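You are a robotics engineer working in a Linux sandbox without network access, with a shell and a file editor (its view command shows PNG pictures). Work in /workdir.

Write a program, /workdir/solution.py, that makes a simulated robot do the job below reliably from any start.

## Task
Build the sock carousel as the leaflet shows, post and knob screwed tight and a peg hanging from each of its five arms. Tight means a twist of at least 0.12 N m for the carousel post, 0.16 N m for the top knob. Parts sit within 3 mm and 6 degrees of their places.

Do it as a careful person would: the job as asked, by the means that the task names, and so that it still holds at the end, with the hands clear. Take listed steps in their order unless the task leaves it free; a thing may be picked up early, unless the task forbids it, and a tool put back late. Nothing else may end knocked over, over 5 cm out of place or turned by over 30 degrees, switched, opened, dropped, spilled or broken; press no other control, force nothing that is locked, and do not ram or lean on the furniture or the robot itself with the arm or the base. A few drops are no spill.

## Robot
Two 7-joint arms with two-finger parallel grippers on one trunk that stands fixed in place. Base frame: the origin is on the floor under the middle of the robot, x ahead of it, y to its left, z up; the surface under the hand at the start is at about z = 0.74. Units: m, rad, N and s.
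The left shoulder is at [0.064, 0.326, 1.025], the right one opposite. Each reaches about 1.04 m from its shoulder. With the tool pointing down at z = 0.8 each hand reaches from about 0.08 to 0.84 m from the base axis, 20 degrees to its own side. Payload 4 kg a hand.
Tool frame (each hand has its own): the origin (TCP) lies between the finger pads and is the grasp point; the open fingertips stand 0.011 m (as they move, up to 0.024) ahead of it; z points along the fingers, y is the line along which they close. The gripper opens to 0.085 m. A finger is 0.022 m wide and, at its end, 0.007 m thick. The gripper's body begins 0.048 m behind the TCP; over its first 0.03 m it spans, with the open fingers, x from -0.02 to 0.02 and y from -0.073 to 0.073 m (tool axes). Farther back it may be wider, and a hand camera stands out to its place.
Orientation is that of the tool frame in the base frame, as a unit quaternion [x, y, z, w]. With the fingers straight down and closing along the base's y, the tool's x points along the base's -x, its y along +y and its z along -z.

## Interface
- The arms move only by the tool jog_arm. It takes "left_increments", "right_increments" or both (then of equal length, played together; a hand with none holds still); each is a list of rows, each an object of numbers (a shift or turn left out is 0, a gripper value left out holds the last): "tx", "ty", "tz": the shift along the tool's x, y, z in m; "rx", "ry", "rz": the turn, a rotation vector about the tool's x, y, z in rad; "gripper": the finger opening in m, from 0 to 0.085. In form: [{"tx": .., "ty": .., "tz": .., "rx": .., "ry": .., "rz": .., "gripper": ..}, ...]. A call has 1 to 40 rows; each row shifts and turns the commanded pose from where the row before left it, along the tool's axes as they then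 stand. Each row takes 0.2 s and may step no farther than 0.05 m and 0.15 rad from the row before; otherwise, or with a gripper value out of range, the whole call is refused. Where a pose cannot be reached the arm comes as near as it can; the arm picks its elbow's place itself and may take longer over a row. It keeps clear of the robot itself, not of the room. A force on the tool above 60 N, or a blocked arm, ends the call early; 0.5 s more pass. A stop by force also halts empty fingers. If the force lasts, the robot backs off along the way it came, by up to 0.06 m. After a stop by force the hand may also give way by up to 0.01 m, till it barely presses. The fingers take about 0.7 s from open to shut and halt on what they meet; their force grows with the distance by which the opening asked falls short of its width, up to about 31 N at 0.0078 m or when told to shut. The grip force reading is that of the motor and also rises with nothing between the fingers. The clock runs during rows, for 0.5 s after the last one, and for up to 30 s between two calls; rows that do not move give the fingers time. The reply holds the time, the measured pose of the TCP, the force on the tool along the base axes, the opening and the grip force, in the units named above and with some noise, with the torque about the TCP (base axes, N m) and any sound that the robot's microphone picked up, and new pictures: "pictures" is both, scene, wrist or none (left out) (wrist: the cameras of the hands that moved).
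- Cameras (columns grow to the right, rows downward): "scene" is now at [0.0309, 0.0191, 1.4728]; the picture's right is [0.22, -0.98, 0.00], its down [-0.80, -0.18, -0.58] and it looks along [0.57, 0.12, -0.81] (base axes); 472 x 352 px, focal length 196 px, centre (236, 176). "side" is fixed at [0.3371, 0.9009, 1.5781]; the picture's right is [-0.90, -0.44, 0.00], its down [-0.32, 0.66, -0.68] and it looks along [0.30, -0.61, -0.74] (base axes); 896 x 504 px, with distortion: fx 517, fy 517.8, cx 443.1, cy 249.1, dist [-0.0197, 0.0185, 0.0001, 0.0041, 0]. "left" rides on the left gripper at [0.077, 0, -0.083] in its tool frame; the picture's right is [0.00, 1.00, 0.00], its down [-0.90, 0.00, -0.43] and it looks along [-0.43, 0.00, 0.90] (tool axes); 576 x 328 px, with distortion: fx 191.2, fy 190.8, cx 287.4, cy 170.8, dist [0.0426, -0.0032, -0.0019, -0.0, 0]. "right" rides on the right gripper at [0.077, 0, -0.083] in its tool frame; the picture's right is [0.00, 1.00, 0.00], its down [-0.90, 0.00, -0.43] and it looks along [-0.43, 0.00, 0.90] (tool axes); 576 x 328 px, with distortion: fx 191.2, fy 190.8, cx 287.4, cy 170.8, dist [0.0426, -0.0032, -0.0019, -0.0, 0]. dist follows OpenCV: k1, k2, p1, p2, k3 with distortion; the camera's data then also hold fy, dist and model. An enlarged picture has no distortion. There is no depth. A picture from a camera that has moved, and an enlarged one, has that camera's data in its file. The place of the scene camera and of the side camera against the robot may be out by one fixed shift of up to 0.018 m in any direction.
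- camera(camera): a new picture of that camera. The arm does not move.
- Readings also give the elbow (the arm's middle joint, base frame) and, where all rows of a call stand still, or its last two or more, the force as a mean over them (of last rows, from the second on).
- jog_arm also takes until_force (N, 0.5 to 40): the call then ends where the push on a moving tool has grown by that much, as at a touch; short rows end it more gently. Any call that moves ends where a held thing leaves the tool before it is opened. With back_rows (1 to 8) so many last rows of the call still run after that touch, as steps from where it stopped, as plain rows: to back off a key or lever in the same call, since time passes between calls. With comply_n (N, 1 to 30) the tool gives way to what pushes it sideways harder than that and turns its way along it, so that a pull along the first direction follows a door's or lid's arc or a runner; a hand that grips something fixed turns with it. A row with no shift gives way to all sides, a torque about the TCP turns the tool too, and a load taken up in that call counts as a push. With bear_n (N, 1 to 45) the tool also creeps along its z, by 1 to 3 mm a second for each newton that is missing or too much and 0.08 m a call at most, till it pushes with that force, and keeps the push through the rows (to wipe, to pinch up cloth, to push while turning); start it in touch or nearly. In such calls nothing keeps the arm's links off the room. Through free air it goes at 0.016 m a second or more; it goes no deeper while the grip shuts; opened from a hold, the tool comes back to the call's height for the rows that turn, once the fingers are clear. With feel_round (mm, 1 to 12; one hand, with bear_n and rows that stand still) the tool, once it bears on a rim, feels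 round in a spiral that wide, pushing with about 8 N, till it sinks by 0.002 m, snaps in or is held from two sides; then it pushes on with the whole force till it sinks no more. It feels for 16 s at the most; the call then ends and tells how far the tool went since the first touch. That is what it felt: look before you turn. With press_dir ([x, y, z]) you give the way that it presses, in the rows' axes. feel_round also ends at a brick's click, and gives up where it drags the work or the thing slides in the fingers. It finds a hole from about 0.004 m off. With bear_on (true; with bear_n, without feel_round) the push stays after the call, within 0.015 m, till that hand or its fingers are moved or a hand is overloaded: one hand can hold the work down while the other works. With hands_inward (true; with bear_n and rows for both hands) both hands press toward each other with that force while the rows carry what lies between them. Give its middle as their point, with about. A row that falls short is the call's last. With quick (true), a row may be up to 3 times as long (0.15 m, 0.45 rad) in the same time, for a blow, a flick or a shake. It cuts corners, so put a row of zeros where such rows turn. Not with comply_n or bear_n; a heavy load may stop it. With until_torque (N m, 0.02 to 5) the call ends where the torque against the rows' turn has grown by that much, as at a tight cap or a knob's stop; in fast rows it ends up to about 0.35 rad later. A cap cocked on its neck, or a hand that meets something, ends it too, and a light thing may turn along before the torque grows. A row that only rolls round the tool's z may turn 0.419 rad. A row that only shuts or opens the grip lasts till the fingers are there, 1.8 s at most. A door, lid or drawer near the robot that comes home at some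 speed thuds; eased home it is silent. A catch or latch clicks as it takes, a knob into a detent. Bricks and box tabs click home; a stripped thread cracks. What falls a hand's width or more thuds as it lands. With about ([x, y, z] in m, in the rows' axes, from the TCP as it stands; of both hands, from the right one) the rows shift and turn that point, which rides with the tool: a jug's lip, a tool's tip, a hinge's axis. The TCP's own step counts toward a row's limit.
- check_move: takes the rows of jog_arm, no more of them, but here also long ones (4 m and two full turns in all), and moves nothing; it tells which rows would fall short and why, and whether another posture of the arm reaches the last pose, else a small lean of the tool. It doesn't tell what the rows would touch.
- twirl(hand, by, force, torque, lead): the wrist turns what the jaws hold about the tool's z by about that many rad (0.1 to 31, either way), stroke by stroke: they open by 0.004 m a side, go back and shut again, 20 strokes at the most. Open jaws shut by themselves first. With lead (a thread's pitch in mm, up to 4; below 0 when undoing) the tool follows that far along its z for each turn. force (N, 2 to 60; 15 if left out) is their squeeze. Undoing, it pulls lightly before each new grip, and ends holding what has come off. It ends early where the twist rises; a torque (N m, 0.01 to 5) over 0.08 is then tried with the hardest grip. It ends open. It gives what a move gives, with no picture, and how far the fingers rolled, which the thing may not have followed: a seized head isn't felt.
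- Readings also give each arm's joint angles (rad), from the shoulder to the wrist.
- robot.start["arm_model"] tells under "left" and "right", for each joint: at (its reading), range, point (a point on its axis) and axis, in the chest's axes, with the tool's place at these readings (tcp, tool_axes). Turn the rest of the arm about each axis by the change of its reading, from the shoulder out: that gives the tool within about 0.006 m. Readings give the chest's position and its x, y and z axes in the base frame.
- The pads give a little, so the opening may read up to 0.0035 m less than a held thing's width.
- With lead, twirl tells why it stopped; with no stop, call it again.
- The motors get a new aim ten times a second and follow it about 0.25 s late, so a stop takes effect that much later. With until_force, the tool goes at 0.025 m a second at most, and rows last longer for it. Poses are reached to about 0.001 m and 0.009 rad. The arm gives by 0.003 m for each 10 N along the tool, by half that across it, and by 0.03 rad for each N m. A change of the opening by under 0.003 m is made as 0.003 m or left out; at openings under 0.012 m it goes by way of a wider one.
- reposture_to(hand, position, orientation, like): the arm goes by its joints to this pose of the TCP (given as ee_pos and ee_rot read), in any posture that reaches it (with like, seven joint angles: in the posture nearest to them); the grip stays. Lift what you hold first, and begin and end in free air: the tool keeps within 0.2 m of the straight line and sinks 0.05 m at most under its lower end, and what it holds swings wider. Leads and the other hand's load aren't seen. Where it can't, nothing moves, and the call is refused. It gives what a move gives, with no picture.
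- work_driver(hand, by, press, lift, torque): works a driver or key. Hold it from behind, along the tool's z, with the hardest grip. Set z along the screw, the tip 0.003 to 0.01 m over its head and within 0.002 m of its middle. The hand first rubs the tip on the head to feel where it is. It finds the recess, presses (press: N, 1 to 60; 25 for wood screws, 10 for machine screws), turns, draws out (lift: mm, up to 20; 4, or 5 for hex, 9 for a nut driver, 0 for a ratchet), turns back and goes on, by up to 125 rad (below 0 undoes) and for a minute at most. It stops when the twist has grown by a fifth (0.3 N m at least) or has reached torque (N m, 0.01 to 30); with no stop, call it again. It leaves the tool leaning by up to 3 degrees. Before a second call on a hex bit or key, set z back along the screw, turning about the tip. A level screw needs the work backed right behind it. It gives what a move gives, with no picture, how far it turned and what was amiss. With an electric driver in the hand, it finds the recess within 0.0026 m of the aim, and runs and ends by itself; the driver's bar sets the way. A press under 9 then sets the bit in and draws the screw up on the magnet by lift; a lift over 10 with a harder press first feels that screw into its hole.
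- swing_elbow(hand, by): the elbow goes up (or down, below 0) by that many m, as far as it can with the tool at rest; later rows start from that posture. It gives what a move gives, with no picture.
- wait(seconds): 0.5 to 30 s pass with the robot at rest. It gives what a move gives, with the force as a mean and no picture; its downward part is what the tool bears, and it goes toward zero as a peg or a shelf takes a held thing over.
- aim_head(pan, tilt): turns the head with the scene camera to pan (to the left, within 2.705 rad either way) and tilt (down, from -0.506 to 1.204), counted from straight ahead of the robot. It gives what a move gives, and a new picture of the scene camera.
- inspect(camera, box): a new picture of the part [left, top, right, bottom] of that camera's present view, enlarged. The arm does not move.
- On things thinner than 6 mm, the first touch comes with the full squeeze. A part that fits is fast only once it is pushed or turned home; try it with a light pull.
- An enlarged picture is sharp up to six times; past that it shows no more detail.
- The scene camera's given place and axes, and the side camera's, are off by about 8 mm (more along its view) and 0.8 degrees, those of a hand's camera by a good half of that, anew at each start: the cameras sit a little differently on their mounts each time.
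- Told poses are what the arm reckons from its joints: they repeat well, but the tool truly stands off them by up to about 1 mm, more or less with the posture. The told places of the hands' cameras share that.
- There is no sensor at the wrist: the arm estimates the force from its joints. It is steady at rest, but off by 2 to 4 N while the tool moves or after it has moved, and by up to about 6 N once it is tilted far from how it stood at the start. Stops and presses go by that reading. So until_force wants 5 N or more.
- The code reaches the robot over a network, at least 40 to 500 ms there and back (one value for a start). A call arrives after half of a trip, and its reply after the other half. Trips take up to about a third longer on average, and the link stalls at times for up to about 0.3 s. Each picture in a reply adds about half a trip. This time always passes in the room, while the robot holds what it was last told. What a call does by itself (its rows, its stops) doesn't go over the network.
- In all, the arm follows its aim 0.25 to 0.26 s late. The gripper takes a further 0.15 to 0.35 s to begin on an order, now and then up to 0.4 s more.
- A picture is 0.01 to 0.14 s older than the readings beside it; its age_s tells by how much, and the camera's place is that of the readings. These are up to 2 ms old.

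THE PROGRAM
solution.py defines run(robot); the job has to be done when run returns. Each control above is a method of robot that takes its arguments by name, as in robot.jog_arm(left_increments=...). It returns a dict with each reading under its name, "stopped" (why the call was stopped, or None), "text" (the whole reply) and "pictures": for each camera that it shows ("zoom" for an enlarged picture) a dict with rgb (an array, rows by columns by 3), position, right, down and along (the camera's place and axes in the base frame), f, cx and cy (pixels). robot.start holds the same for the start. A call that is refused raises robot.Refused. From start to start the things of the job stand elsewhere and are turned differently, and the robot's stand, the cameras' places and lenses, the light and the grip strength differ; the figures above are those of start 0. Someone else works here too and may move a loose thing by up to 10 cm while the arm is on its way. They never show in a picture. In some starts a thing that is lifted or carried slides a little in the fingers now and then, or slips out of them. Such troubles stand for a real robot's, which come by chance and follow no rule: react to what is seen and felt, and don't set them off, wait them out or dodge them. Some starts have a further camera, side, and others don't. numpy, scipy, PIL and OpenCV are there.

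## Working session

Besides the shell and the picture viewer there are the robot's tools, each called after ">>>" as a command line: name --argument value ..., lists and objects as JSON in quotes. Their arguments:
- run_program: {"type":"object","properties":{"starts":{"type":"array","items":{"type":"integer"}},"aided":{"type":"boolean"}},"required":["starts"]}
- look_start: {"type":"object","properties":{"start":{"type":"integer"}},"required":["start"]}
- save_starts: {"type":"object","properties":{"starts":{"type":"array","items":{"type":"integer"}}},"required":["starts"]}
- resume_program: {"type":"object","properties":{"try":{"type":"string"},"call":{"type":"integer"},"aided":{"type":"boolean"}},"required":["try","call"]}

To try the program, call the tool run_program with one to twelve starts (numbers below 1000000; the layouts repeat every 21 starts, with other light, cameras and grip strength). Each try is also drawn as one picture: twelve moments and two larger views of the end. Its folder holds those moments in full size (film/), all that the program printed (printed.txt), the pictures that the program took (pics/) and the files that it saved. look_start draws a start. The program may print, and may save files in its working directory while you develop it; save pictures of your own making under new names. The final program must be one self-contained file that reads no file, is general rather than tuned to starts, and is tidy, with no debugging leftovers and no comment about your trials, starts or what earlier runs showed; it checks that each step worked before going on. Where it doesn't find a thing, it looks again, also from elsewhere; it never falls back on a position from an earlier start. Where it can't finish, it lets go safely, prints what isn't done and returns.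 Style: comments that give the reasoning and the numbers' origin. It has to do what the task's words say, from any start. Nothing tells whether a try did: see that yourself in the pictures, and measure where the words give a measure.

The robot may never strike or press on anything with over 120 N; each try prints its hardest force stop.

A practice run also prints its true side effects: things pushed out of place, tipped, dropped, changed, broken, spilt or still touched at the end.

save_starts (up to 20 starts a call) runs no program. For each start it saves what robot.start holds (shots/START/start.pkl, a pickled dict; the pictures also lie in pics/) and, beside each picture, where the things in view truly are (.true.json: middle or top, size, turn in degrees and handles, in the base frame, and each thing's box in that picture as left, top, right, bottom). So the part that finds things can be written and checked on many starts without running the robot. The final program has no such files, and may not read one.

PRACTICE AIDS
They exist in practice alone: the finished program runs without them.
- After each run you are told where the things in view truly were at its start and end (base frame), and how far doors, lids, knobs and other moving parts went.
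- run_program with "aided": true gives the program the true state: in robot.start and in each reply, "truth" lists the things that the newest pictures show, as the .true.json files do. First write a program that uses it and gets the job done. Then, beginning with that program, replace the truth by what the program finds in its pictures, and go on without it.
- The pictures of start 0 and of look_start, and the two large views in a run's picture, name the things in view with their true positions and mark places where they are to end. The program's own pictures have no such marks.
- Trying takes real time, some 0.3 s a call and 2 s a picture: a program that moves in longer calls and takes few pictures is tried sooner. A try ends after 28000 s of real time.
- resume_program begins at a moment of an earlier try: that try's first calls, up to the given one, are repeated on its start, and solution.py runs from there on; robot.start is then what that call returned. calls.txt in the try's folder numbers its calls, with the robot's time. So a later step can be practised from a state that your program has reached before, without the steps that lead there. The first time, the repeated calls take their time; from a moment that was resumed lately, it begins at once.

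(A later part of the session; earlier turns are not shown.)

```bash
cd /workdir && cat src/00_head.py src/60_planning.py
```

```text
"""Builds the sock carousel."""

import copy
import functools
import itertools
from collections import namedtuple

import cv2
import numpy as np
from scipy import ndimage
from scipy.optimize import least_squares
from scipy.spatial import KDTree
from scipy.spatial.transform import Rotation


# ---------------------------------------------------------------- planning
# A move takes one thing in one grasp from where it lies to a seat. All grasps and seats are first
# ranked by what the arms can reach with ease; only the best are then checked against the obstacles.

ROOM = 30 * MM  # a gap that is as good as any wider one
LOOK_BACK, LIFT, RETREAT = 0.1, 0.08, 0.06  # before a grasp, after it, and after letting go
HOVER = 4 * MM  # above the first touch, for an arm and a camera that are good to about a millimetre each
# How the pads cover the pinched point, best first: how far their tips reach past it, and how far it lies from
# their middle line. A flat thing can be taken aslant only by the pads' lower corners.
HOLDS = [(overlap * MM, aside * MM) for overlap, aside in ((14, 0), (11, 0), (8, 0), (6, 0), (4.5, 0), (3, 0), (4.5, 7), (3, 7))]
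LEAST_OVERLAP, MOST_ASIDE = HOLDS[-1]
MAX_TILT = np.radians(92)  # from the side at most, never from below
UPRIGHT_REACH = 0.65  # from the shoulder, with the tool pointing down over the knob and the elbow still bent
HANDY = np.array([0.5, 0.0])  # the middle of the table, which both hands reach with ease
DROP = 9 * MM  # a part is let go this far above its place where the fingers reach below it, as under a peg's head

Move = namedtuple("Move", "hand thing grasp width opening way_out seat cost again")


class Seat:
    """Where a part is to go: its place on a host (or its rest on the table), and how deep it enters from above.

    thread is how much of that depth takes turning, for which the tool has to stand along the axis;
    drop is how far above its place the part is let go, where the fingers reach below it.
    """

    def __init__(self, host, place, depth=0.0, rest=None, thread=0.0, drop=0.0):
        self.host, self.place, self.depth, self.rest, self.thread, self.drop = host, place, depth, rest, thread, drop
        # Costs are in the measure that a tilt of the tool by one radian costs 0.8.
        self.cost = 1.0 if drop else 0.0

    @property
    def pose(self):
        return (self.host.pose @ self.place if self.host else self.place).shifted(self.drop * UP)

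    def filled(self, kind):
        return Thing(kind, self.pose.shifted(-self.drop * UP), self.rest, 0.5)


@functools.cache
def grasps(kind):
    """Every pinch with every way in, 10 degrees apart: points, tool axes, widths and costs, in the part's frame."""
    found = []
    for pinch in kind.pinches:
        first = -UP if abs(pinch.across[2]) < 0.5 else np.array([1.0, 0, 0])
        first = unit(first - (first @ pinch.across) * pinch.across)
        for z in turn(np.outer(np.radians(np.arange(0, 360, 10)), pinch.across)) @ first:
            axes = np.column_stack([np.cross(pinch.across, z), pinch.across, z])
            # The end that goes in first should point to the camera's side of the fingers.
            blind = (kind.nose - pinch.point) @ axes[:, 0] < -8 * MM
            # A part that comes close to the lens fills the picture, and cannot be measured in it.
            looming = kind.shape.distance(pinch.point + [axes @ [0.077, 0, -0.1]])[0] < 0.055
            found.append((pinch.point, axes, pinch.width, pinch.cost + 0.4 * blind + 1.5 * looming))
    return [np.array(column) for column in zip(*found)]


def closes_level(R):
    """On the table the fingers have to close about along it, or one would have to get under the thing."""
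    return np.abs(R[..., 2, 1]) < 0.45


def compass(count):
    """So many level directions, evenly spread."""
    return turn(np.outer(np.arange(count) * 2 * np.pi / count, UP))[:, :, 0]


def ranked(costs):
    """The indices of the finite costs, the lowest first."""
    return zip(*np.unravel_index(np.argsort(costs, axis=None)[:np.isfinite(costs).sum()], costs.shape))


def behind_camera(R):
    """The level direction away from the camera's side, in which a held part moves out of its view."""
    return -unit(np.cross(R[..., 1], -UP))


class Planner:
    def __init__(self, world, hands):
        self.world, self.hands = world, hands
        self.failed = []  # the hand and its pose at the pick, for each move that ended in a setback

    @staticmethod
    def gap(shape, pose, points):
        """The least distance of a shape from these points, up to ROOM."""
        local = pose.inv()(points)
        near = ((local > shape.hull.min(axis=0) - ROOM) & (local < shape.hull.max(axis=0) + ROOM)).all(axis=1)
        return shape.distance(local[near]).min(initial=ROOM)

    @staticmethod
    def bodies(pose, opening, load=None):
        """The shapes that go with a tool pose, each with its own pose."""
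        return [(gripper_shapes(round(opening / MM))[1], pose)] + ([(load.shape, pose @ load.pose)] if load else [])

    def height(self, pose, opening, load=None):
        return min(where(shape.hull)[:, 2].min() for shape, where in self.bodies(pose, opening, load)) - TABLE

    def clearance(self, pose, opening, points, load=None):
        return min(self.height(pose, opening, load),
                   *[self.gap(shape, where, points) for shape, where in self.bodies(pose, opening, load)])

    @staticmethod
    def forearm_clear(hand, joints, points):
        elbow, wrist = hand.chain.forward(joints)[1][[3, 5]]
        tall = points[points[:, 2] > min(elbow[2], wrist[2]) - 0.08]
        share = np.clip((tall - elbow) @ (wrist - elbow) / np.sum((wrist - elbow) ** 2), 0, 1)
        # The links are 46 mm in radius; the elbow's place is only roughly known beforehand.
        return (np.linalg.norm(elbow + np.outer(share, wrist - elbow) - tall, axis=1) > 0.075).all()

    def road_clear(self, hand, start, end, points, margin):
        """Whether the arm can go from posture to posture with all joints turning evenly."""
        road = np.linspace(start, end, int(np.abs(np.subtract(end, start)).max() / 0.04) + 3)
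        tools = [hand.chain.forward(joints)[0] for joints in road]
        ends = [(tool.p, self.clearance(tool, hand.opening, points, hand.load)) for tool in (tools[0], tools[-1])]
        # Things may have been moved since they were seen, so the road also stays above the tallest of them.
        floor = min(0.08, *[self.height(tool, hand.opening, hand.load) for tool in (tools[0], tools[-1])]) - 0.01
        for joints, tool in zip(road[1:], tools[1:]):
            needed = min(margin, *[min(0.6 * gap, gap - MM) + 7 * margin * np.linalg.norm(tool.p - p)
                                   for p, gap in ends])
            if (self.height(tool, hand.opening, hand.load) < floor or not self.forearm_clear(hand, joints, points)
                    or self.clearance(tool, hand.opening, points, hand.load) < needed):
                return False
        return True

    def escapes(self, hand, pose):
        """Runs of stops that lead from a pose toward free air: away from the carousel or back, and then up."""
        def first_within_reach(poses):
            return next(([(p, tuple(q))] for p in poses for q in [hand.chain.solve(p)] if q is not None), [])

        inward = unit((hand.chain.shoulder - pose.p) * [1, 1, 0])
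        away = [pose.shifted(0.05 * unit((pose.p - foot.pose.p) * [1, 1, 0])) for foot in self.world.built[:1]]
        for step in [pose, backed(pose, 0.05), backed(pose, 0.12)] + away:
            first = [] if step is pose else first_within_reach([step])
            yield first
            # The carousel reaches up to 0.97. At full stretch the hand can rise only if it is drawn in as well,
            # and close to the trunk only if it turns its fingers down.
            for top, axes in itertools.product((1.07, 1.14), (step.R, least_turn(step.R[:, 2], -UP) @ step.R)):
                stops = first_within_reach(Pose(step.p + max(top - step.p[2], 0.03) * UP + pull * inward, axes)
                                           for pull in (0, 0.03, 0.06, 0.12))
                if stops and (axes is step.R or step is pose):
                    yield first + stops

    def road(self, hand, *run):
        """The stops on a free way to the first of these poses, in a posture from which the others can follow."""
        last = hand.chain.solve(*run)
        if last is None:
            raise Trouble(f"the {hand.name} arm cannot reach that far")
        start, goal = (hand.pose, tuple(hand.joints)), (run[0], tuple(last))
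        home = (hand.home, tuple(hand.chain.solve(hand.home)))
        roads = [[start] + out + via + into[::-1] + [goal] for out, via, into in itertools.product(
            self.escapes(hand, hand.pose), ([], [home]), self.escapes(hand, run[0]))]
        roads.sort(key=lambda road: (np.abs(np.diff([q for _, q in road], axis=0)).max(axis=1) + 0.5).sum() + 10 * sum(
            pose.gap(barred)[0] < 0.03 for pose, _ in road for barred in hand.barred))
        points = self.world.obstacles()
        clear = functools.cache(lambda a, b, margin: self.road_clear(hand, a, b, points, margin))
        for margin in (20 * MM, 8 * MM, 2 * MM):
            for road in roads:
                if all(clear(a, b, margin) for (_, a), (_, b) in zip(road, road[1:])):
                    return [(pose, np.array(joints)) for pose, joints in road[1:]]
        raise Trouble(f"there is no free way for the {hand.name} arm")

    def way_out(self, thing):
        """The shifts that free a lying thing: straight up, or first out from under something."""
        points = self.world.obstacles([thing])
        # It may touch its neighbours as it lies, and a measured gap may be off by a millimetre or two.
        least = min(self.gap(thing.shape, thing.pose, points), 2 * MM) - 1.5 * MM
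        lift = LIFT + max(thing.skin[:, 2].min() - TABLE, 0.05 * (thing.rest == "in the rack"))
        ways = [[lift * UP]] + [[6 * MM * UP, 6 * MM * UP + side, lift * UP + side]
                                for far in (0.02, 0.04, 0.07, 0.1) for side in far * compass(12)]
        for way in ways:
            shifts = np.vstack([np.linspace(a, b, int(np.linalg.norm(b - a) / (6 * MM)) + 2)
                                for a, b in zip([0 * UP] + way, way)])
            if all(self.gap(thing.shape, thing.pose.shifted(shift), points) > least for shift in shifts):
                return way
        return None

    def opening_at(self, thing, grasp, width, way_out, margin):
        """How wide the fingers can be as they go in for this grasp; None if there is no room for it."""
        pose, others = thing.pose @ grasp, self.world.obstacles([thing])
        if self.height(pose, width) < 1.5 * MM or any(self.gap(*self.bodies(pose.shifted(shift), width)[0], others)
                                                      < margin for shift in [0 * UP, 0.3 * way_out[0], *way_out]):
            return None
        points = np.vstack([others, thing.skin])
        for spare in (22 * MM, 12 * MM, 8 * MM):
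            opening = min(width + spare, 0.085)
            if self.height(pose, opening) > 1.5 * MM and all(
                    self.gap(*self.bodies(backed(pose, back), opening)[0], points) > margin + 0.08 * back
                    for back in np.linspace(0, LOOK_BACK, 4)):
                return opening
        return None

    def fits_seat(self, seat, grasp, width, points):
        """Whether the hand can lower a part into its seat, open, and draw back."""
        pose = seat.pose @ grasp
        steps = [(pose, width), (pose.shifted((seat.depth + HOVER) * UP), width)] + [
            (backed(pose, back), width + 10 * MM) for back in np.linspace(0, RETREAT, 3)]
        # A spot on the table is of use only if the hand can come down to it past the carousel.
        shaft = [pose.shifted(height * UP) for height in np.arange(0.04, 0.21, 0.03)] if seat.rest else []
        return (all(self.clearance(where, opening, points) > 1.5 * MM for where, opening in steps)
                and all(self.clearance(where, width, points) > 12 * MM for where in shaft))

    def can_seat(self, hand, seat):
        """Whether a part can be seated as it now sits in the fingers."""
        grasp = hand.load.pose.inv()
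        pose = seat.pose @ grasp
        return (self.fits_seat(seat, grasp, hand.load_width, self.world.obstacles())
                and hand.chain.solve(pose.shifted((seat.depth + HOVER) * UP), pose) is not None)

    def reach(self, kind, poses, allowed, run):
        """The cost, by hand, pose and grasp, of holding a part at these poses; infinite where it cannot be done.

        allowed sifts the tool's axes; run gives the places round each grasp that the tool has to reach.
        """
        points, axes, widths, _ = grasps(kind)
        R = np.array([pose.R @ axes for pose in poses])
        tips = np.array([pose(points) for pose in poses]) + LEAST_OVERLAP * R[..., 2]
        p = tips - fingertip(widths)[:, None] * R[..., 2]
        tilt = np.arccos(np.clip(-R[..., 2, 2], -1, 1))
        free = allowed(R) & (tilt < MAX_TILT)
        corners = gripper_shapes(round(widths.min() / MM))[1].hull - fingertip(widths.min()) * UP
        lowest = tips[free][:, 2] + (R[free][:, 2] @ corners.T).min(axis=1)
        free[free] = lowest + MOST_ASIDE * np.abs(R[free][:, 2, 0]) > TABLE
        costs = np.full((len(self.hands),) + free.shape, np.inf)
        if free.any():
            places = np.stack(run(p[free], R[free]), axis=1)
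            for cost, hand in zip(costs, self.hands):
                ease = hand.chain.ease(places, np.repeat(R[free][:, None], places.shape[1], axis=1))[0]
                cost[free] = ease + 0.8 * tilt[free] ** 2
        return costs

    def pick_costs(self, kind, poses, lift=LIFT * UP):
        return grasps(kind)[3] + self.reach(kind, poses, closes_level, lambda p, R: [p - LOOK_BACK * R[..., 2], p, p + lift])

    def seat_costs(self, kind, seats, picks):
        """As pick_costs, for the grasps that some pick offers; the seats are all of one sort."""
        offered, sort = np.isfinite(picks).any(axis=(0, 1)), seats[0]

        def allowed(R):
            along_axis, exact = R[..., 2, 2] < -np.cos(0.03), grasps(kind)[3] < MAKESHIFT
            return offered & (along_axis if sort.thread else exact if sort.host else closes_level(R))

        def run(p, R):
            entry = p + (sort.depth + HOVER) * UP
            # At full stretch it will do to draw back upward by half the usual way.
            return [entry + 0.02 * (UP + behind_camera(R)), p - 5 * MM * UP, p - RETREAT * R[..., 2] * [1, 1, 0.5]]

        return self.reach(kind, [seat.pose for seat in seats], allowed, run) + [[seat.cost] for seat in seats]

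    def best_move(self, thing, seats, way_out=None, margin=2.5 * MM):
        """The easiest move of a thing to one of these seats."""
        way_out = way_out or self.way_out(thing)
        if way_out is None:
            return None
        points, axes, widths, _ = grasps(thing.kind)
        picks = self.pick_costs(thing.kind, [thing.pose], way_out[-1])
        R = thing.pose.R @ axes
        for costs, hand in zip(picks, self.hands):
            # A hand that is already there, and turned the right way, is preferred.
            way = np.linalg.norm(thing.pose(points) - (LOOK_BACK + 0.012) * R[..., 2] - hand.pose.p, axis=1)
            costs += 0.3 * np.minimum(way / 0.1, 1) + 0.1 * np.linalg.norm(R - hand.pose.R, axis=(1, 2))
            for pose in [pose for other, pose in self.failed if other is hand]:
                alike = np.linalg.norm(R - pose.R, axis=(1, 2)) < 0.45
                costs += 0.7 * alike * (np.linalg.norm(thing.pose(points) - pose.p, axis=1) < 0.04)
        ranks = picks + self.seat_costs(thing.kind, seats, picks)

        def grasp(g, overlap, aside):
            return Pose(points[g] + axes[g] @ [aside * np.sign(R[g, 2, 0]), 0, overlap - fingertip(widths[g])], axes[g])

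        opening_at = functools.cache(lambda g, hold: self.opening_at(thing, grasp(g, *hold), widths[g], way_out, margin))
        others, best, tries = self.world.obstacles([thing]), None, 0
        for h, s, g in ranked(ranks):
            if tries > 2500 or best and ranks[h, s, g] > best.cost:
                break
            for hold in HOLDS:
                cost = ranks[h, s, g] + 0.5 * (LEAST_OVERLAP / hold[0]) ** 2 + 0.5 * hold[1] / MOST_ASIDE
                if best and cost > best.cost - 0.02 or not opening_at(g, hold):
                    continue
                hand, held, tries = self.hands[h], grasp(g, *hold), tries + 1
                if self.fits_seat(seats[s], held, widths[g], others):
                    cost += 0.3 * (opening_at(g, hold) < widths[g] + 10 * MM)
                    start, end = thing.pose @ held, seats[s].pose @ held
                    postures = (hand.chain.solve(start, backed(start, LOOK_BACK), start.shifted(way_out[-1])),
                                hand.chain.solve(end, end.shifted((seats[s].depth + 0.02) * UP)))
                    if (not best or cost < best.cost) and all(
                            q is not None and self.forearm_clear(hand, q, others) for q in postures):
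                        best = Move(hand, thing, held, widths[g], opening_at(g, hold), way_out, seats[s], cost,
                                    lambda seen: self.best_move(seen, seats, margin=margin))
                    break
        return best

    def free_seats(self, thing, rests, count=12):
        """Spots on the table with room round them, the handiest first: at each, the ways a thing can lie there."""
        tree = KDTree(np.vstack([self.world.obstacles([thing]), self.finished().skin])[:, :2])
        spots = np.array(list(itertools.product(np.arange(0.36, 0.67, 0.02), np.arange(-0.36, 0.37, 0.02))))
        # A tilted gripper needs about 0.1 m.
        merit = (3 * np.minimum(tree.query(spots)[0], 0.1) - 0.5 * np.linalg.norm(spots - HANDY, axis=1)
                 - 0.15 * np.linalg.norm(spots - thing.middle[:2], axis=1))
        found = []
        while np.isfinite(merit.max()) and len(found) < count:
            spot = spots[merit.argmax()]
            merit[np.linalg.norm(spots - spot, axis=1) < 0.09] = -np.inf
            placed = [Thing.lying(thing.kind, rest, spot, yaw) for rest in rests for yaw in np.arange(12) * np.pi / 6]
            seats = [Seat(None, t.pose, rest=t.rest, drop=drop) for t in placed if tree.query(t.skin[::3, :2])[0].min() > ROOM
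                     for drop in (0, DROP) if not (drop and t.rest == "on end")]
            found += [seats] * bool(seats)
        return found

    def move_from(self, thing, stop, seats, more=()):
        """The move to these seats that there would be if the thing lay at that stop, and more stood on the table."""
        later = copy.copy(self.world)
        later.forget(thing)
        later.built = later.built + list(more)
        return Planner(later, self.hands).best_move(stop.filled(thing.kind), seats)

    def regrasp(self, thing, rests, seats):
        """The move that lays a thing down on one of these rests, such that it can go on to one of the seats."""
        kind, moves = thing.kind, []
        for stops in self.free_seats(thing, rests):
            picks = self.pick_costs(kind, [stop.filled(kind).pose for stop in stops])
            onward = (picks + self.seat_costs(kind, seats, picks).min(axis=1, keepdims=True)).min(axis=(0, 2))
            for stop, cost in zip(stops, onward):
                stop.cost += cost
            move = self.best_move(thing, stops)
            # So far the onward move is only known to be within reach, not to be free.
            if move and self.move_from(thing, move.seat, seats):
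                moves.append(move)
            if len(moves) == 2:
                break
        return min(moves, key=lambda move: move.cost, default=None)

    def ways(self, thing, seats):
        """Ever longer ways to a seat, each given by its first move, or None."""
        turns, stops = thing.kind.rests[thing.rest].turns, thing.kind.stops
        yield self.best_move(thing, seats)
        yield self.regrasp(thing, stops(max(turns - 1, 0)), seats)
        # Else it is turned one step nearer to upright, if need be from a handier place.
        nearer = sum(self.free_seats(thing, stops(turns - 1), 3), [])
        yield self.best_move(thing, nearer) if nearer else None
        yield self.regrasp(thing, [thing.rest], nearer) if nearer else None

    def upright_shift(self):
        """How the foot has to move for a hand to stand upright over the knob; 7 mm or less can be left."""
        foot = self.world.built[0].pose.p
        way = min(((hand.chain.shoulder - foot) * [1, 1, 0] for hand in self.hands), key=np.linalg.norm)
        excess = np.linalg.norm(way) - UPRIGHT_REACH
        return unit(way) * excess * (excess > 7 * MM)

    def finished(self):
        return Thing(FINISHED, self.world.built[0].pose.shifted(self.upright_shift()))

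    def stays_in_reach(self, thing, stop=None):
        """Whether a thing could still be lifted from its place, or from that stop, once the carousel stands."""
        stop = stop or Seat(None, thing.pose, rest=thing.rest)
        return self.move_from(thing, stop, [stop], [self.finished()]) is not None

    def aside(self, thing):
        """The move that takes a thing out of the way."""
        for stops in self.free_seats(thing, thing.kind.stops(thing.kind.rests[thing.rest].turns)):
            move = self.best_move(thing, stops)
            if move and self.stays_in_reach(thing, move.seat):
                return move
        return None

    def strokes(self, thing):
        """The pushes that a thing has room for: where on the table each starts, its shift, and its cost."""
        skin, tree = thing.skin, KDTree(self.world.obstacles([thing])[:, :2])
        near = [t for t in self.world.things([thing]) if t.distance(skin).min() < 0.12]

        def gap(points):
            return min([t.distance(points).min() for t in near], default=ROOM)

        # Pushed in the middle, it goes about straight; pushed near one end, it swings round the other.
        along = (skin - thing.middle) @ np.linalg.svd(skin - skin.mean(axis=0), full_matrices=False)[2][0]
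        spots = [(thing.middle, 1 + 0 * along)] + [(skin[end > 0.9].mean(axis=0), end) for sign in (1, -1)
                                                   for end in [ramp(sign * along, -along.max(), along.max())]]
        least = min(gap(skin), 2 * MM) - 1.5 * MM
        for (spot, shares), way in itertools.product(spots, compass(24)):
            # The fingertips are 22 mm wide.
            behind = ((skin - spot)[np.abs((skin - spot) @ np.cross(UP, way)) < 12 * MM] @ way).min() - 18 * MM
            for steps in range(1, 12):
                moved = skin + np.outer(shares, 0.01 * steps * way)
                if gap(moved) < least:
                    break
                if steps in (5, 8, 11):
                    room = np.minimum(tree.query(moved[:, :2])[0], 0.1).mean()
                    yield (np.r_[(spot + behind * way)[:2], TABLE], 0.01 * steps * way,
                           4 * np.linalg.norm(moved.mean(axis=0)[:2] - HANDY) - 30 * room)

    def nudge(self, thing):
        """How the shut fingers can push a thing into the open: the hand, its pose behind the thing, and its shift."""
        shut, everything, others = gripper_shapes(0)[1], self.world.obstacles(), self.world.obstacles([thing])
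        R = np.array([tool_facing(heading(way) + roll, tilt, heading(way)) for tilt in (0, 0.3, 0.6, 0.75, 0.9, 1.05)
                      for way in compass(24) for roll in np.arange(4 if tilt else 1) * np.pi / 2])
        # From a point on the table to the TCP, with the gripper 3 mm above it; the tips must be what is lowest.
        offsets = np.c_[-fingertip(0) * R[:, :2, 2], 3 * MM - (R[:, 2] @ shut.hull.T).min(axis=1)]
        low = offsets[:, 2] + fingertip(0) * R[:, 2, 2] < 16 * MM
        R, offsets = R[low], offsets[low]
        for start, shift, _ in sorted(self.strokes(thing), key=lambda stroke: stroke[2]):
            p = start + offsets
            stops = [p - LOOK_BACK * R[..., 2], p, p + shift, p + shift - RETREAT * R[..., 2]]
            run = np.stack(stops, axis=1), np.stack([R] * len(stops), axis=1)
            costs = np.array([hand.chain.ease(*run)[0] + R[:, 2, 2] for hand in self.hands])
            for h, k in ranked(costs):
                hand, pose = self.hands[h], Pose(p[k], R[k])
                stroke = [pose.shifted(share * shift) for share in np.linspace(0, 1, 6)]
                if (all(self.gap(shut, backed(pose, back), everything) > 2 * MM + 0.08 * back
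                        for back in np.linspace(0, LOOK_BACK, 4))
                        and all(self.gap(shut, where, others) > 2 * MM for where in stroke + [backed(stroke[-1], RETREAT)])
                        and all(self.forearm_clear(hand, hand.chain.solve(where), others) for where in stroke[::5])):
                    return hand, pose, shift
        return None

    def outlook(self, hand, seat):
        """A pose near a seat from which the camera sees its mouth past the fingers and what they hold."""
        entry = (seat.pose @ hand.load.pose.inv()).shifted((seat.depth + HOVER) * UP)
        mouth = circle_marks(seat.pose(hand.load.kind.nose) + seat.depth * UP, 14 * MM)[0]
        points, back, side = self.world.obstacles(), behind_camera(entry.R), entry.R[:, 1]
        options = []
        for up, behind, aside in itertools.product((0.015, 0.03, 0.05), (0, 0.015, 0.03, 0.05), (0, 0.03, -0.03)):
            pose = entry.shifted(up * UP + behind * back + aside * side)
            eye = pose(hand.lens.p)
            hidden = np.any([shape.hides(where.inv()(mouth), where.inv()(eye), 2 * MM) for shape, where in (
                (gripper_shapes(round(hand.opening / MM))[0], pose), (hand.load.shape, pose @ hand.load.pose))], axis=0)
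            options.append((hidden.mean() + 3 * pose.gap(entry)[0], pose))
        for _, pose in sorted(options, key=lambda option: option[0]):
            if (self.clearance(pose, hand.opening, points, hand.load) > 12 * MM
                    and hand.chain.solve(pose, entry) is not None):
                return pose, entry
        raise Trouble(f"the {hand.name} hand cannot get over the seat")
```

```bash
cd /workdir && cat src/40_world.py src/50_arms.py; grep -n -A4 "def wrap" src/*; sed -n 95,112p src/20_parts.py
```

```text
# ---------------------------------------------------------------- what is where

FIXTURES = (RACK, HOLDER, RAILS)
SPINNING = (HUB, ARM, PEG)
COLOURS = ("wood", "teal", "orange", "white", "metal")
FAIR = 0.3  # true sightings score more than this; a thing that is only supposed to be there scores just this
USUAL_RESTS = {POST: ["lying"], PEG: ["lying", "on edge"], ARM: ["upright", "on rails"]}


class World:
    """The leaflet's stand, the loose things on the table, and the carousel as far as it is built."""

    def __init__(self):
        self.stand, self.loose, self.built = [], [], []
        self.tumbled = set()  # kinds of which one was dropped, and may now lie any way up

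    def things(self, without=()):
        return [t for t in self.stand + self.loose + self.built if t not in without]

    def obstacles(self, without=()):
        return np.vstack([np.zeros((0, 3))] + [t.skin for t in self.things(without)])

    def lying(self, kind):
        return [t for t in self.loose if t.kind is kind]

    def mounted(self, kind):
        return [t for t in self.built if t.kind is kind]

    def missing(self, kind):
        """Whether a part of this kind is neither mounted nor plainly seen on the table."""
        return len(self.mounted(kind)) + sum(t.score > FAIR for t in self.lying(kind)) < ORDER.count(kind)

    def forget(self, thing):
        self.loose = [t for t in self.loose if t is not thing]

    def lose(self, part):
        """Takes note that a part has fallen. One that fell on end may still stand, which no wide search would show."""
        self.tumbled.add(part.kind)
        standing = part.kind.rests.get("on end")
        if standing and standing.pose.R[2] @ part.pose.R[2] > 0.95:
            fall = TABLE - part.skin[:, 2].min()
            self.loose.append(Thing(part.kind, part.pose.shifted(fall * UP), "on end", FAIR))

    def follow(self, part, seen):
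        """Takes over a new sighting of a mounted part."""
        if part.kind in (ARM, PEG):
            # These have some degrees and millimetres of play, and tell little about the rest.
            part.pose = seen
            return
        axis, spin = self.built[0].pose.p, about_z(heading((seen.R @ part.pose.R.T)[:, 0]) * (part.kind is HUB))
        shift = (seen(part.shape.middle) - part.pose.turned(spin, axis)(part.shape.middle)) * [1, 1, 0]
        for thing in self.built:
            thing.pose = (thing.pose.turned(spin, axis) if thing.kind in SPINNING else thing.pose).shifted(shift)

    def sight(self, view, part):
        """Looks for a mounted part near its place."""
        # An arm swings with the hub and in its socket, and sags until the knob clamps it.
        sag = 0.3 if self.mounted(KNOB) else 6
        spin = 8 if self.mounted(ARM) else 36
        spread = {ARM: (4, 12, sag, 0.3, sag, 10), HUB: (5, 5, 0.3, 0, 0, spin)}.get(part.kind, (5, 5, 0.3, 0, 0, 0))
        shape = PEG_HEAD.shape if part.kind is PEG else part.shape
        hiders = view.held + [t for t in self.built if t is not part]
        return search(view, shape, part.pose, spread, part.pose.R, hiders)

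    def confirm(self, view, part):
        seen = self.sight(view, part)
        # A peg's head is as round and as wide as the eye under it, so its colour has to show too.
        if seen.support < 0.45 or part.kind is PEG and Plan(view).agreement(Thing(PEG_HEAD, seen.pose))[1] < 0.6:
            return False
        if part.kind is not ARM or self.mounted(KNOB):
            self.follow(part, seen.pose)
        return True

    def find_leaflet(self, views):
        """The leaflet is the one tall obstacle, and its print must not be taken for parts."""
        found = []
        for view in views:
            hem = Plan(view).find_leaflet()
            seen = fit([view], hem.shape, hem.pose, (10, 10, 1, 0.1, 0.5, 4), reach=8 * MM)
            found.append((hem.score * seen.support, seen.pose))
        score, pose = max(found, key=lambda f: f[0])
        if score > 7:
            # It stands like a tent, so there is a second panel behind the ridge.
            self.stand = [Thing(LEAFLET, pose), Thing(LEAFLET, pose.turned(about_z(np.pi), pose([0, 0, 0.34])))]

    def find_foot(self, views):
        found = [self.measure(view, plan, thing) for view in views for plan in [Plan(view, self.stand)]
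                 for thing in plan.find_grey(FOOT, "upright", 1)]
        foot = max((t for t in found if t.score > 0.25), key=lambda t: t.score, default=None)
        return foot and Thing.lying(FOOT, "upright", foot.middle, 0)

    def measure(self, view, plan, thing):
        """Fits a thing that rests on something, and scores how well the picture bears it out."""
        hiders = [t for t in self.stand + self.built + self.loose
                  if t.kind is not thing.kind and t.kind.colour in ("dark", "metal", "wood")
                  and np.linalg.norm(t.middle - thing.middle) < 0.25 and not self.same(t, thing)]
        # An arm may lie across another part, at another height and tilt than on the table.
        give = 2.0 if thing.kind is ARM else 0.5
        guesses, spread, axes = [thing.pose], (6, 6, give, give, give, 4), np.eye(3)
        if thing.kind is POST and thing.rest == "lying":
            # Its two thick parts look alike from afar, and only they tell where it lies along its length.
            guesses += [thing.pose.turned(about_z(np.pi), thing.pose(z * MM * UP)) for z in (92, 62.5)]
            spread, axes = (20, 5, give, give, give, 3), about_z(heading(thing.pose.R[:, 2]))
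        elif thing.rest == "on end" and thing.score <= FAIR:
            spread = (14, 14, give, 3, 3, 8)
        seen = max((search(view, thing.shape, guess, spread, axes, hiders) for guess in guesses),
                   key=lambda seen: seen.support)
        thing = Thing(thing.kind, seen.pose, thing.rest)
        in_view, inside, around = plan.agreement(thing)
        if thing.rest == "on end":
            # It turns no bright face upward.
            thing.score = float(in_view * ramp(seen.support, 0.3, 0.6))
        elif thing.kind is POST:
            # Its outline has a support of 0.55 or more, and that of things like it stays under 0.45.
            thing.score = float(in_view * ramp(seen.support, 0.35, 0.7) * (0.5 + 0.5 * (inside - 0.5 * around)))
        else:
            thing.score = float(in_view * (inside - around) * (0.5 + 0.5 * seen.support))
        # Two things cannot be in one place, nor can one float; of two equal sightings the closer one counts.
        gap = min([t.distance(thing.skin).min() for t in hiders], default=1.0)
        if gap < -4 * MM or thing.rest == "on rails" and gap > 4 * MM:
            thing.score *= 0.8
        thing.score -= 0.05 * plan.pixel / MM
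        return thing

    @staticmethod
    def same(one, other):
        """Whether two sightings must be of one and the same thing."""
        if one.kind is other.kind and one.kind not in (ARM, PEG):
            return True
        # One picture tells little of a thing's height, so they are compared at the same one.
        level = (one.middle - other.middle)[2] * UP
        shared = (one.distance(other.skin + level) < 4 * MM).mean() + (other.distance(one.skin - level) < 4 * MM).mean()
        return shared > 0.55 and (one.kind.colour == other.kind.colour or {one.kind, other.kind} == {ARM, POST})

    def note(self, thing):
        rivals = [t for t in self.loose if self.same(t, thing)]
        if thing.score > FAIR and all(thing.score > t.score for t in rivals):
            self.loose = [t for t in self.loose if t not in rivals] + [thing]

    def rests(self, kind):
        if kind in self.tumbled:
            return [rest for rest in kind.rests if rest not in ("in the rack", "on end")]
        return USUAL_RESTS.get(kind, ["upright"])

    def recheck(self, view, plan):
        """Follows the known things in a new picture, and forgets those that have plainly gone."""
        for thing in list(self.loose):
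            in_view, coloured, _ = plan.agreement(thing)
            if in_view < 0.6 or thing.rest == "in the rack" or any(view.hidden(thing, t) for t in self.lying(RACK)):
                continue
            again = self.measure(view, plan, thing)
            if again.score > 0.6 * thing.score:
                thing.pose, thing.score = again.pose, again.score
            elif coloured < 0.2 and thing.kind is not POST and thing.rest != "on end":
                self.loose.remove(thing)
            else:
                # Any fair sighting may now take its place.
                thing.score = FAIR

    def observe(self, view, colours=COLOURS, recheck=True):
        """Brings the loose things up to date with one picture."""
        plan = Plan(view, self.stand + self.built + view.held)
        if plan.seen.sum() < 500:
            return
        if recheck:
            self.recheck(view, plan)
        standing = [t for t in self.loose if t.rest == "on end" and t.score > FAIR]
        for thing in standing:
            plan.hide(thing)
        settled = [t.kind for t in self.built + standing if t.kind not in (ARM, PEG)]
        for colour in colours:
            kinds = [k for k in FIXTURES + (HUB, DISC, KNOB, PEG, ARM, POST) if k.colour == colour and k not in settled]
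            if colour == "orange":
                self.find_in_rack(view, plan)
            if kinds and colour != "metal":
                for readings in plan.find_coloured(colour, [(k, rest) for k in kinds for rest in self.rests(k)]):
                    self.note(max((self.measure(view, plan, t) for t in readings), key=lambda t: t.score))
            elif kinds:
                for thing in self.lying(ARM) + self.lying(RACK):
                    if thing.score > 0.6:
                        plan.hide(thing)
                for thing in plan.find_grey(POST, "lying", 3):
                    self.note(self.measure(view, plan, thing))

    def take_stock(self, views, colours=COLOURS):
        """Finds everything in the views of a survey: first what hides or resembles other things."""
        if not self.stand:
            self.find_leaflet(views[2::3])
        if not self.built:
            self.built = [foot for foot in [self.find_foot(views)] if foot]
        for some in (colours[:1], colours[1:]):
            for view in views:
                self.observe(view, some, recheck=False)

    def find_in_rack(self, view, plan):
        """A peg in the rack shows little more than its head, so each hole is looked at by itself."""
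        for rack in self.lying(RACK):
            for hole in rack.pose(RACK_HOLES):
                head = Thing(PEG_HEAD, Pose(hole))
                in_view, inside, around = plan.agreement(head)
                if in_view > 0.5 and inside > 0.75:
                    head = self.measure(view, plan, head)
                    self.note(Thing(PEG, head.pose, "in the rack", head.score))
                    plan.hide(Thing(PEG, head.pose))


# ---------------------------------------------------------------- the arms

class Trouble(Exception):
    """A step went wrong; the message says how."""


# The joints' ranges, less a margin, and clear of the stretched shoulder, elbow and wrist (at 0).
JOINTS_LOW = np.array([-2.9, 0.15, -2.9, 0.27, -2.9, 0.3, -2.85])
JOINTS_HIGH = np.array([2.9, 2.0, 2.9, 2.42, 2.9, 1.95, 2.85])
SWIVELS = (0.3, 0.65, 0.0)  # how far the elbow leans outward from upright, in order of preference


def tool_facing(yaw, tilt=0.0, toward=0.0):
    """Fingers down and the camera on the side of `yaw`; then the fingers tilted out toward a heading."""
    return turn(tilt * np.array([np.sin(toward), -np.cos(toward), 0])) @ about_z(yaw) @ OVER


def backed(pose, distance):
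    return pose.shifted(-distance * pose.R[:, 2])


class Chain:
    """The joints of one arm."""

    def __init__(self, model, chest):
        self.points, self.axes = chest(model["point"]), unit(model["axis"]) @ chest.R.T
        self.tool = chest @ Pose(model["tcp"], Rotation.from_matrix(np.transpose(model["tool_axes"])).as_matrix())
        self.readings = np.array(model["at"])
        # With all joints at zero the arm points straight up, and rolls and bends alternate.
        tool, points, axes = self.forward(np.zeros(7))
        self.shoulder, self.straight = np.r_[points[0, :2], points[1, 2]], tool.R
        self.lengths = np.diff([*points[1::2, 2], tool.p[2]])
        self.signs, self.side = np.sign(axes[:, 1] + axes[:, 2]), np.sign(self.shoulder[1])

    def forward(self, joints):
        """The tool's pose, and a point on and the direction of each joint's axis."""
        frame, points, axes = Pose(), [], []
        for point, axis, R in zip(self.points, self.axes, turn((joints - self.readings)[:, None] * self.axes)):
            points.append(frame(point))
            axes.append(frame.R @ axis)
            frame = frame @ Pose(point - R @ point, R)
        return frame @ self.tool, np.array(points), np.array(axes)

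    def postures(self, p, R, swivel):
        """Joint angles for many tool poses at once, and how awkward each is (infinite if out of reach)."""
        upper, fore, last = self.lengths
        wrist = p - last * R[..., 2]
        span = np.linalg.norm(wrist - self.shoulder, axis=-1, keepdims=True)
        line = (wrist - self.shoulder) / span
        up = unit(UP - line[..., 2:] * line)
        along = (span ** 2 + upper ** 2 - fore ** 2) / (2 * span)
        elbow = self.shoulder + along * line + np.sqrt(np.maximum(upper ** 2 - along ** 2, 0)) * (
            np.cos(swivel) * up + np.sin(swivel) * self.side * np.cross(up, line))
        frame, angles = np.eye(3), []
        for link in (elbow - self.shoulder, wrist - elbow, R[..., 2]):
            x, y, z = np.moveaxis((unit(link)[..., None, :] @ frame)[..., 0, :], -1, 0)
            roll, bend = np.arctan2(y, x), np.arccos(np.clip(z, -1, 1))
            angles += [roll, bend]
            frame = frame @ Rotation.from_euler("ZY", np.c_[roll.ravel(), bend.ravel()]).as_matrix().reshape(R.shape)
        left = frame.swapaxes(-1, -2) @ R @ self.straight.T
        joints = np.stack(angles + [np.arctan2(left[..., 1, 0], left[..., 0, 0])], axis=-1) * self.signs
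        margin = np.minimum(joints - JOINTS_LOW, JOINTS_HIGH - joints)
        # The room is only known to be free over the table, and the other arm waits on its own side.
        room = np.maximum(0.45, np.abs(p[..., 1]) + 0.03)
        inside = np.minimum(self.side * wrist[..., 1], self.side * p[..., 1]) > -0.27
        # The robot keeps its wrists about 0.1 m off its trunk and off the other shoulder.
        inside &= wrist[..., 0] > np.interp(self.side * wrist[..., 1], (-0.27, 0, 0.3), (0.22, 0.14, 0.1))
        for joint in (elbow, wrist):
            inside &= np.abs(joint[..., 1]) < room + 0.1 * (joint[..., 2] > 1.25)
        cost = 4 * (np.maximum(0.35 - margin, 0) ** 2).sum(axis=-1)
        return joints, np.where(inside & (margin.min(axis=-1) > 0), cost, np.inf)

    def ease(self, p, R):
        """For runs of poses (last axis but one): the cost of the best swivel that keeps them in one sweep, and it."""
        costs = []
        for rank, swivel in enumerate(SWIVELS):
            joints, cost = self.postures(p, R, swivel)
            smooth = np.ptp(joints, axis=-2).max(axis=-1) < 1.2
            costs.append(np.where(smooth, cost.max(axis=-1) + 0.08 * rank, np.inf))
        return np.min(costs, axis=0), np.take(SWIVELS, np.argmin(costs, axis=0))

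    def solve(self, *poses):
        """The joints for the first of these poses, such that the others can follow; None if they cannot."""
        p, R = np.array([pose.p for pose in poses]), np.array([pose.R for pose in poses])
        cost, swivel = self.ease(p, R)
        if np.isinf(cost):
            return None
        joints = self.postures(p, R, swivel)[0][0]
        # The real links are set off sideways by 25 mm in all, which a few damped Newton steps take up.
        for _ in range(5):
            tool, points, axes = self.forward(joints)
            J = np.vstack([np.cross(axes, tool.p - points).T, 0.3 * axes.T])
            miss = np.r_[p[0] - tool.p, 0.3 * Rotation.from_matrix(R[0] @ tool.R.T).as_rotvec()]
            joints = joints + J.T @ np.linalg.solve(J @ J.T + 1e-4 * np.eye(6), miss)
        return joints


class Hand:
    """One arm with its gripper and its camera."""

    def __init__(self, robot, name):
        self.robot, self.name, start = robot, name, robot.start
        self.chain = Chain(start["arm_model"][name], Pose(start["chest position"], np.transpose(start["chest axes"])))
        # The thing in the fingers with its pose in the tool frame, its width there, and the pose to put it back at.
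        self.load, self.load_width, self.origin, self.opening = None, 0.0, None, 0.0
        self.barred = []  # poses that the arm did not get to
        self.read(start)
        picture = start["pictures"][name]
        self.intrinsics = np.array([[picture["f"], 0, picture["cx"]],
                                    [0, picture.get("fy", picture["f"]), picture["cy"]], [0, 0, 1]])
        self.distortion = np.array(picture.get("dist", np.zeros(5)), float)
        self.frame_size = np.array(picture["rgb"].shape[1::-1])
        # The camera's place on the tool as told, and as it turns out to be.
        self.mount = self.lens = self.pose.inv() @ picture_pose(picture)
        self.home = Pose([0.44, 0.42 * self.chain.side, 1.12], tool_facing(0))

    def read(self, reply):
        before, self.opening = self.opening, reply[f"{self.name}_width"]
        self.pose = Pose(reply[f"{self.name}_ee_pos"], Rotation.from_quat(reply[f"{self.name}_ee_rot"]).as_matrix())
        self.joints = np.array(reply[f"{self.name}_joint angles"])
        # While the fingers keep hold of a part, their opening is steady to a millimetre.
        if self.load and (abs(self.opening - before) > 1.5 * MM or not self.grips(self.load_width)):
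            raise Trouble(f"the {self.load.kind.name} has slipped")
        return reply

    @property
    def held(self):
        """The thing in the fingers, where it is now."""
        return self.load and Thing(self.load.kind, self.pose @ self.load.pose)

    def grips(self, width):
        # The pads give, so the opening may read up to 3.5 mm less than a thing's width.
        return -3.5 * MM < self.opening - width < 2 * MM

    def play(self, rows, **options):
        for first in range(0, len(rows), 40):
            reply = self.read(self.robot.jog_arm(**{f"{self.name}_increments": rows[first:first + 40]}, **options))
            if reply["stopped"]:
                break
        return reply

    def jog(self, *poses, step=0.02, **options):
        """Goes along straight lines, `step` a row, and then stands still for a row."""
        rows, last = [], self.pose
        for pose in poses:
            distance, angle = last.gap(pose)
            count = int(max(distance / step, angle / 0.1)) + 1
            marks = [last.toward(pose, k / count) for k in range(count + 1)]
            for one, next_one in zip(marks, marks[1:]):
                row = one.inv() @ next_one
                rows.append(dict(zip(("tx", "ty", "tz", "rx", "ry", "rz"),
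                                     np.r_[row.p, Rotation.from_matrix(row.R).as_rotvec()].tolist())))
            last = pose
        return self.play(rows + [{"tz": 0.0}], **options)

    def go(self, pose, joints, splits=2):
        """Goes by the joints. The robot refuses some free ways as a whole; they are split, and at last jogged."""
        try:
            reply = self.read(self.robot.reposture_to(
                hand=self.name, position=pose.p.tolist(), orientation=Rotation.from_matrix(pose.R).as_quat().tolist(),
                like=joints.tolist()))
        except self.robot.Refused:
            if splits:
                middle = (self.joints + joints) / 2
                self.go(self.chain.forward(middle)[0], middle, splits - 1)
                return self.go(pose, joints, splits - 1)
            reply = self.jog(pose, until_force=15)
        distance, angle = self.pose.gap(pose)
        if distance > 5 * MM or angle > 0.1:
            self.barred.append(pose)
            raise Trouble(f"the {self.name} arm stopped on its way: {reply['stopped']}")

    def settle(self, pose):
        """A short move that has to end exactly: by the joints it is good to 0.5 mm, as a jog to 1 mm."""
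        self.go(pose, self.joints, 0)

    def set_fingers(self, opening):
        self.play([{"gripper": float(np.clip(opening, 0, 0.085))}])

    def zoom(self, box):
        return View(self.robot.inspect(camera=self.name, box=[int(b) for b in box])["pictures"]["zoom"], self)

    def photo(self, points, margin):
        """An enlarged picture of these points and a margin round them; beyond six times it would show no more."""
        local = np.maximum((self.pose @ self.lens).inv()(np.atleast_2d(points)), [-1, -1, 0.03])
        uv = cv2.projectPoints(local, np.zeros(3), np.zeros(3), self.intrinsics, self.distortion)[0][:, 0]
        spare = margin * self.intrinsics[0, 0] / local[:, 2:]
        low, high = np.clip([(uv - spare).min(axis=0), (uv + spare).max(axis=0)], 0, self.frame_size)
        # Whatever the box, the picture comes in the frame's proportions.
        half = np.clip(((high - low) / self.frame_size).max() / 2, 1 / 12, 0.46) * self.frame_size[1]
        centre = np.clip((low + high) / 2, half, self.frame_size - half)
        return self.zoom(np.round(np.r_[centre - half, centre + half]))
src/10_geometry.py:28:def wrap(angle, period=2 * np.pi):
src/10_geometry.py-29-    return (angle + period / 2) % period - period / 2
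src/10_geometry.py-30-
src/10_geometry.py-31-
src/10_geometry.py-32-def heading(v):
     Block((-6.6, 6.6), (-3.75, 3.75), (-18, 0))]),
    "white", [rest("upright", tipped(9.8)), rest("on rails", lift=4), rest("on end", tipped(-90), turns=1),
              rest("on its left", tipped(-3.8) @ about_x(-np.pi / 2), turns=2),
              rest("on its right", tipped(-3.8) @ about_x(np.pi / 2), turns=2), rest("upside down", OVER, turns=2)],
    [p for x in (15, 24, 34, 48, 68) for z, axis, cost in ((7, 1, 0), (6, 2, 0), (4, 1, 0.5))
     for p in pinches_across((x, 0, z), np.eye(3)[axis], 12, cost + (x - 15) / 50)]
    + [p for point, axis in (((20, 0, 4.5), 1), ((48, 0, 6), 2)) for roll in (-0.42, -0.17, 0.17, 0.42)
       for p in pinches_across(point, about_x(roll)[:, axis], 12 + 6 * abs(roll), MAKESHIFT)]
    # What stands out when it has fallen between the rails: the tenon, the end above that, or the rim of the eye.
    + [p for point, axis, width in (((0, 0, -16), 1, 7.5), ((0, 0, 10), 1, 12), ((96.5, 10, 6), 2, 12), ((96.5, -10, 6), 2, 12))
       for p in pinches_across(point, np.eye(3)[axis], width, MAKESHIFT)])

DISC = Kind("disc", Shape(
    [Round(0, 9.3, 26.7), Round(9.3, 10, 26.7, 26)], marks=[ring(10, 6)], holes=[(ring(10, 5.5)[0], UP)]),
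    "teal", [rest("upright", period=0)], pinches_round(7, 53.4))

KNOB = Kind("knob", Shape(
    [Round(0, 24, 15.8, fillet=4)], marks=[ring(0, 4.7)], holes=[(ring(0, 4.5)[0], -UP)]),
```

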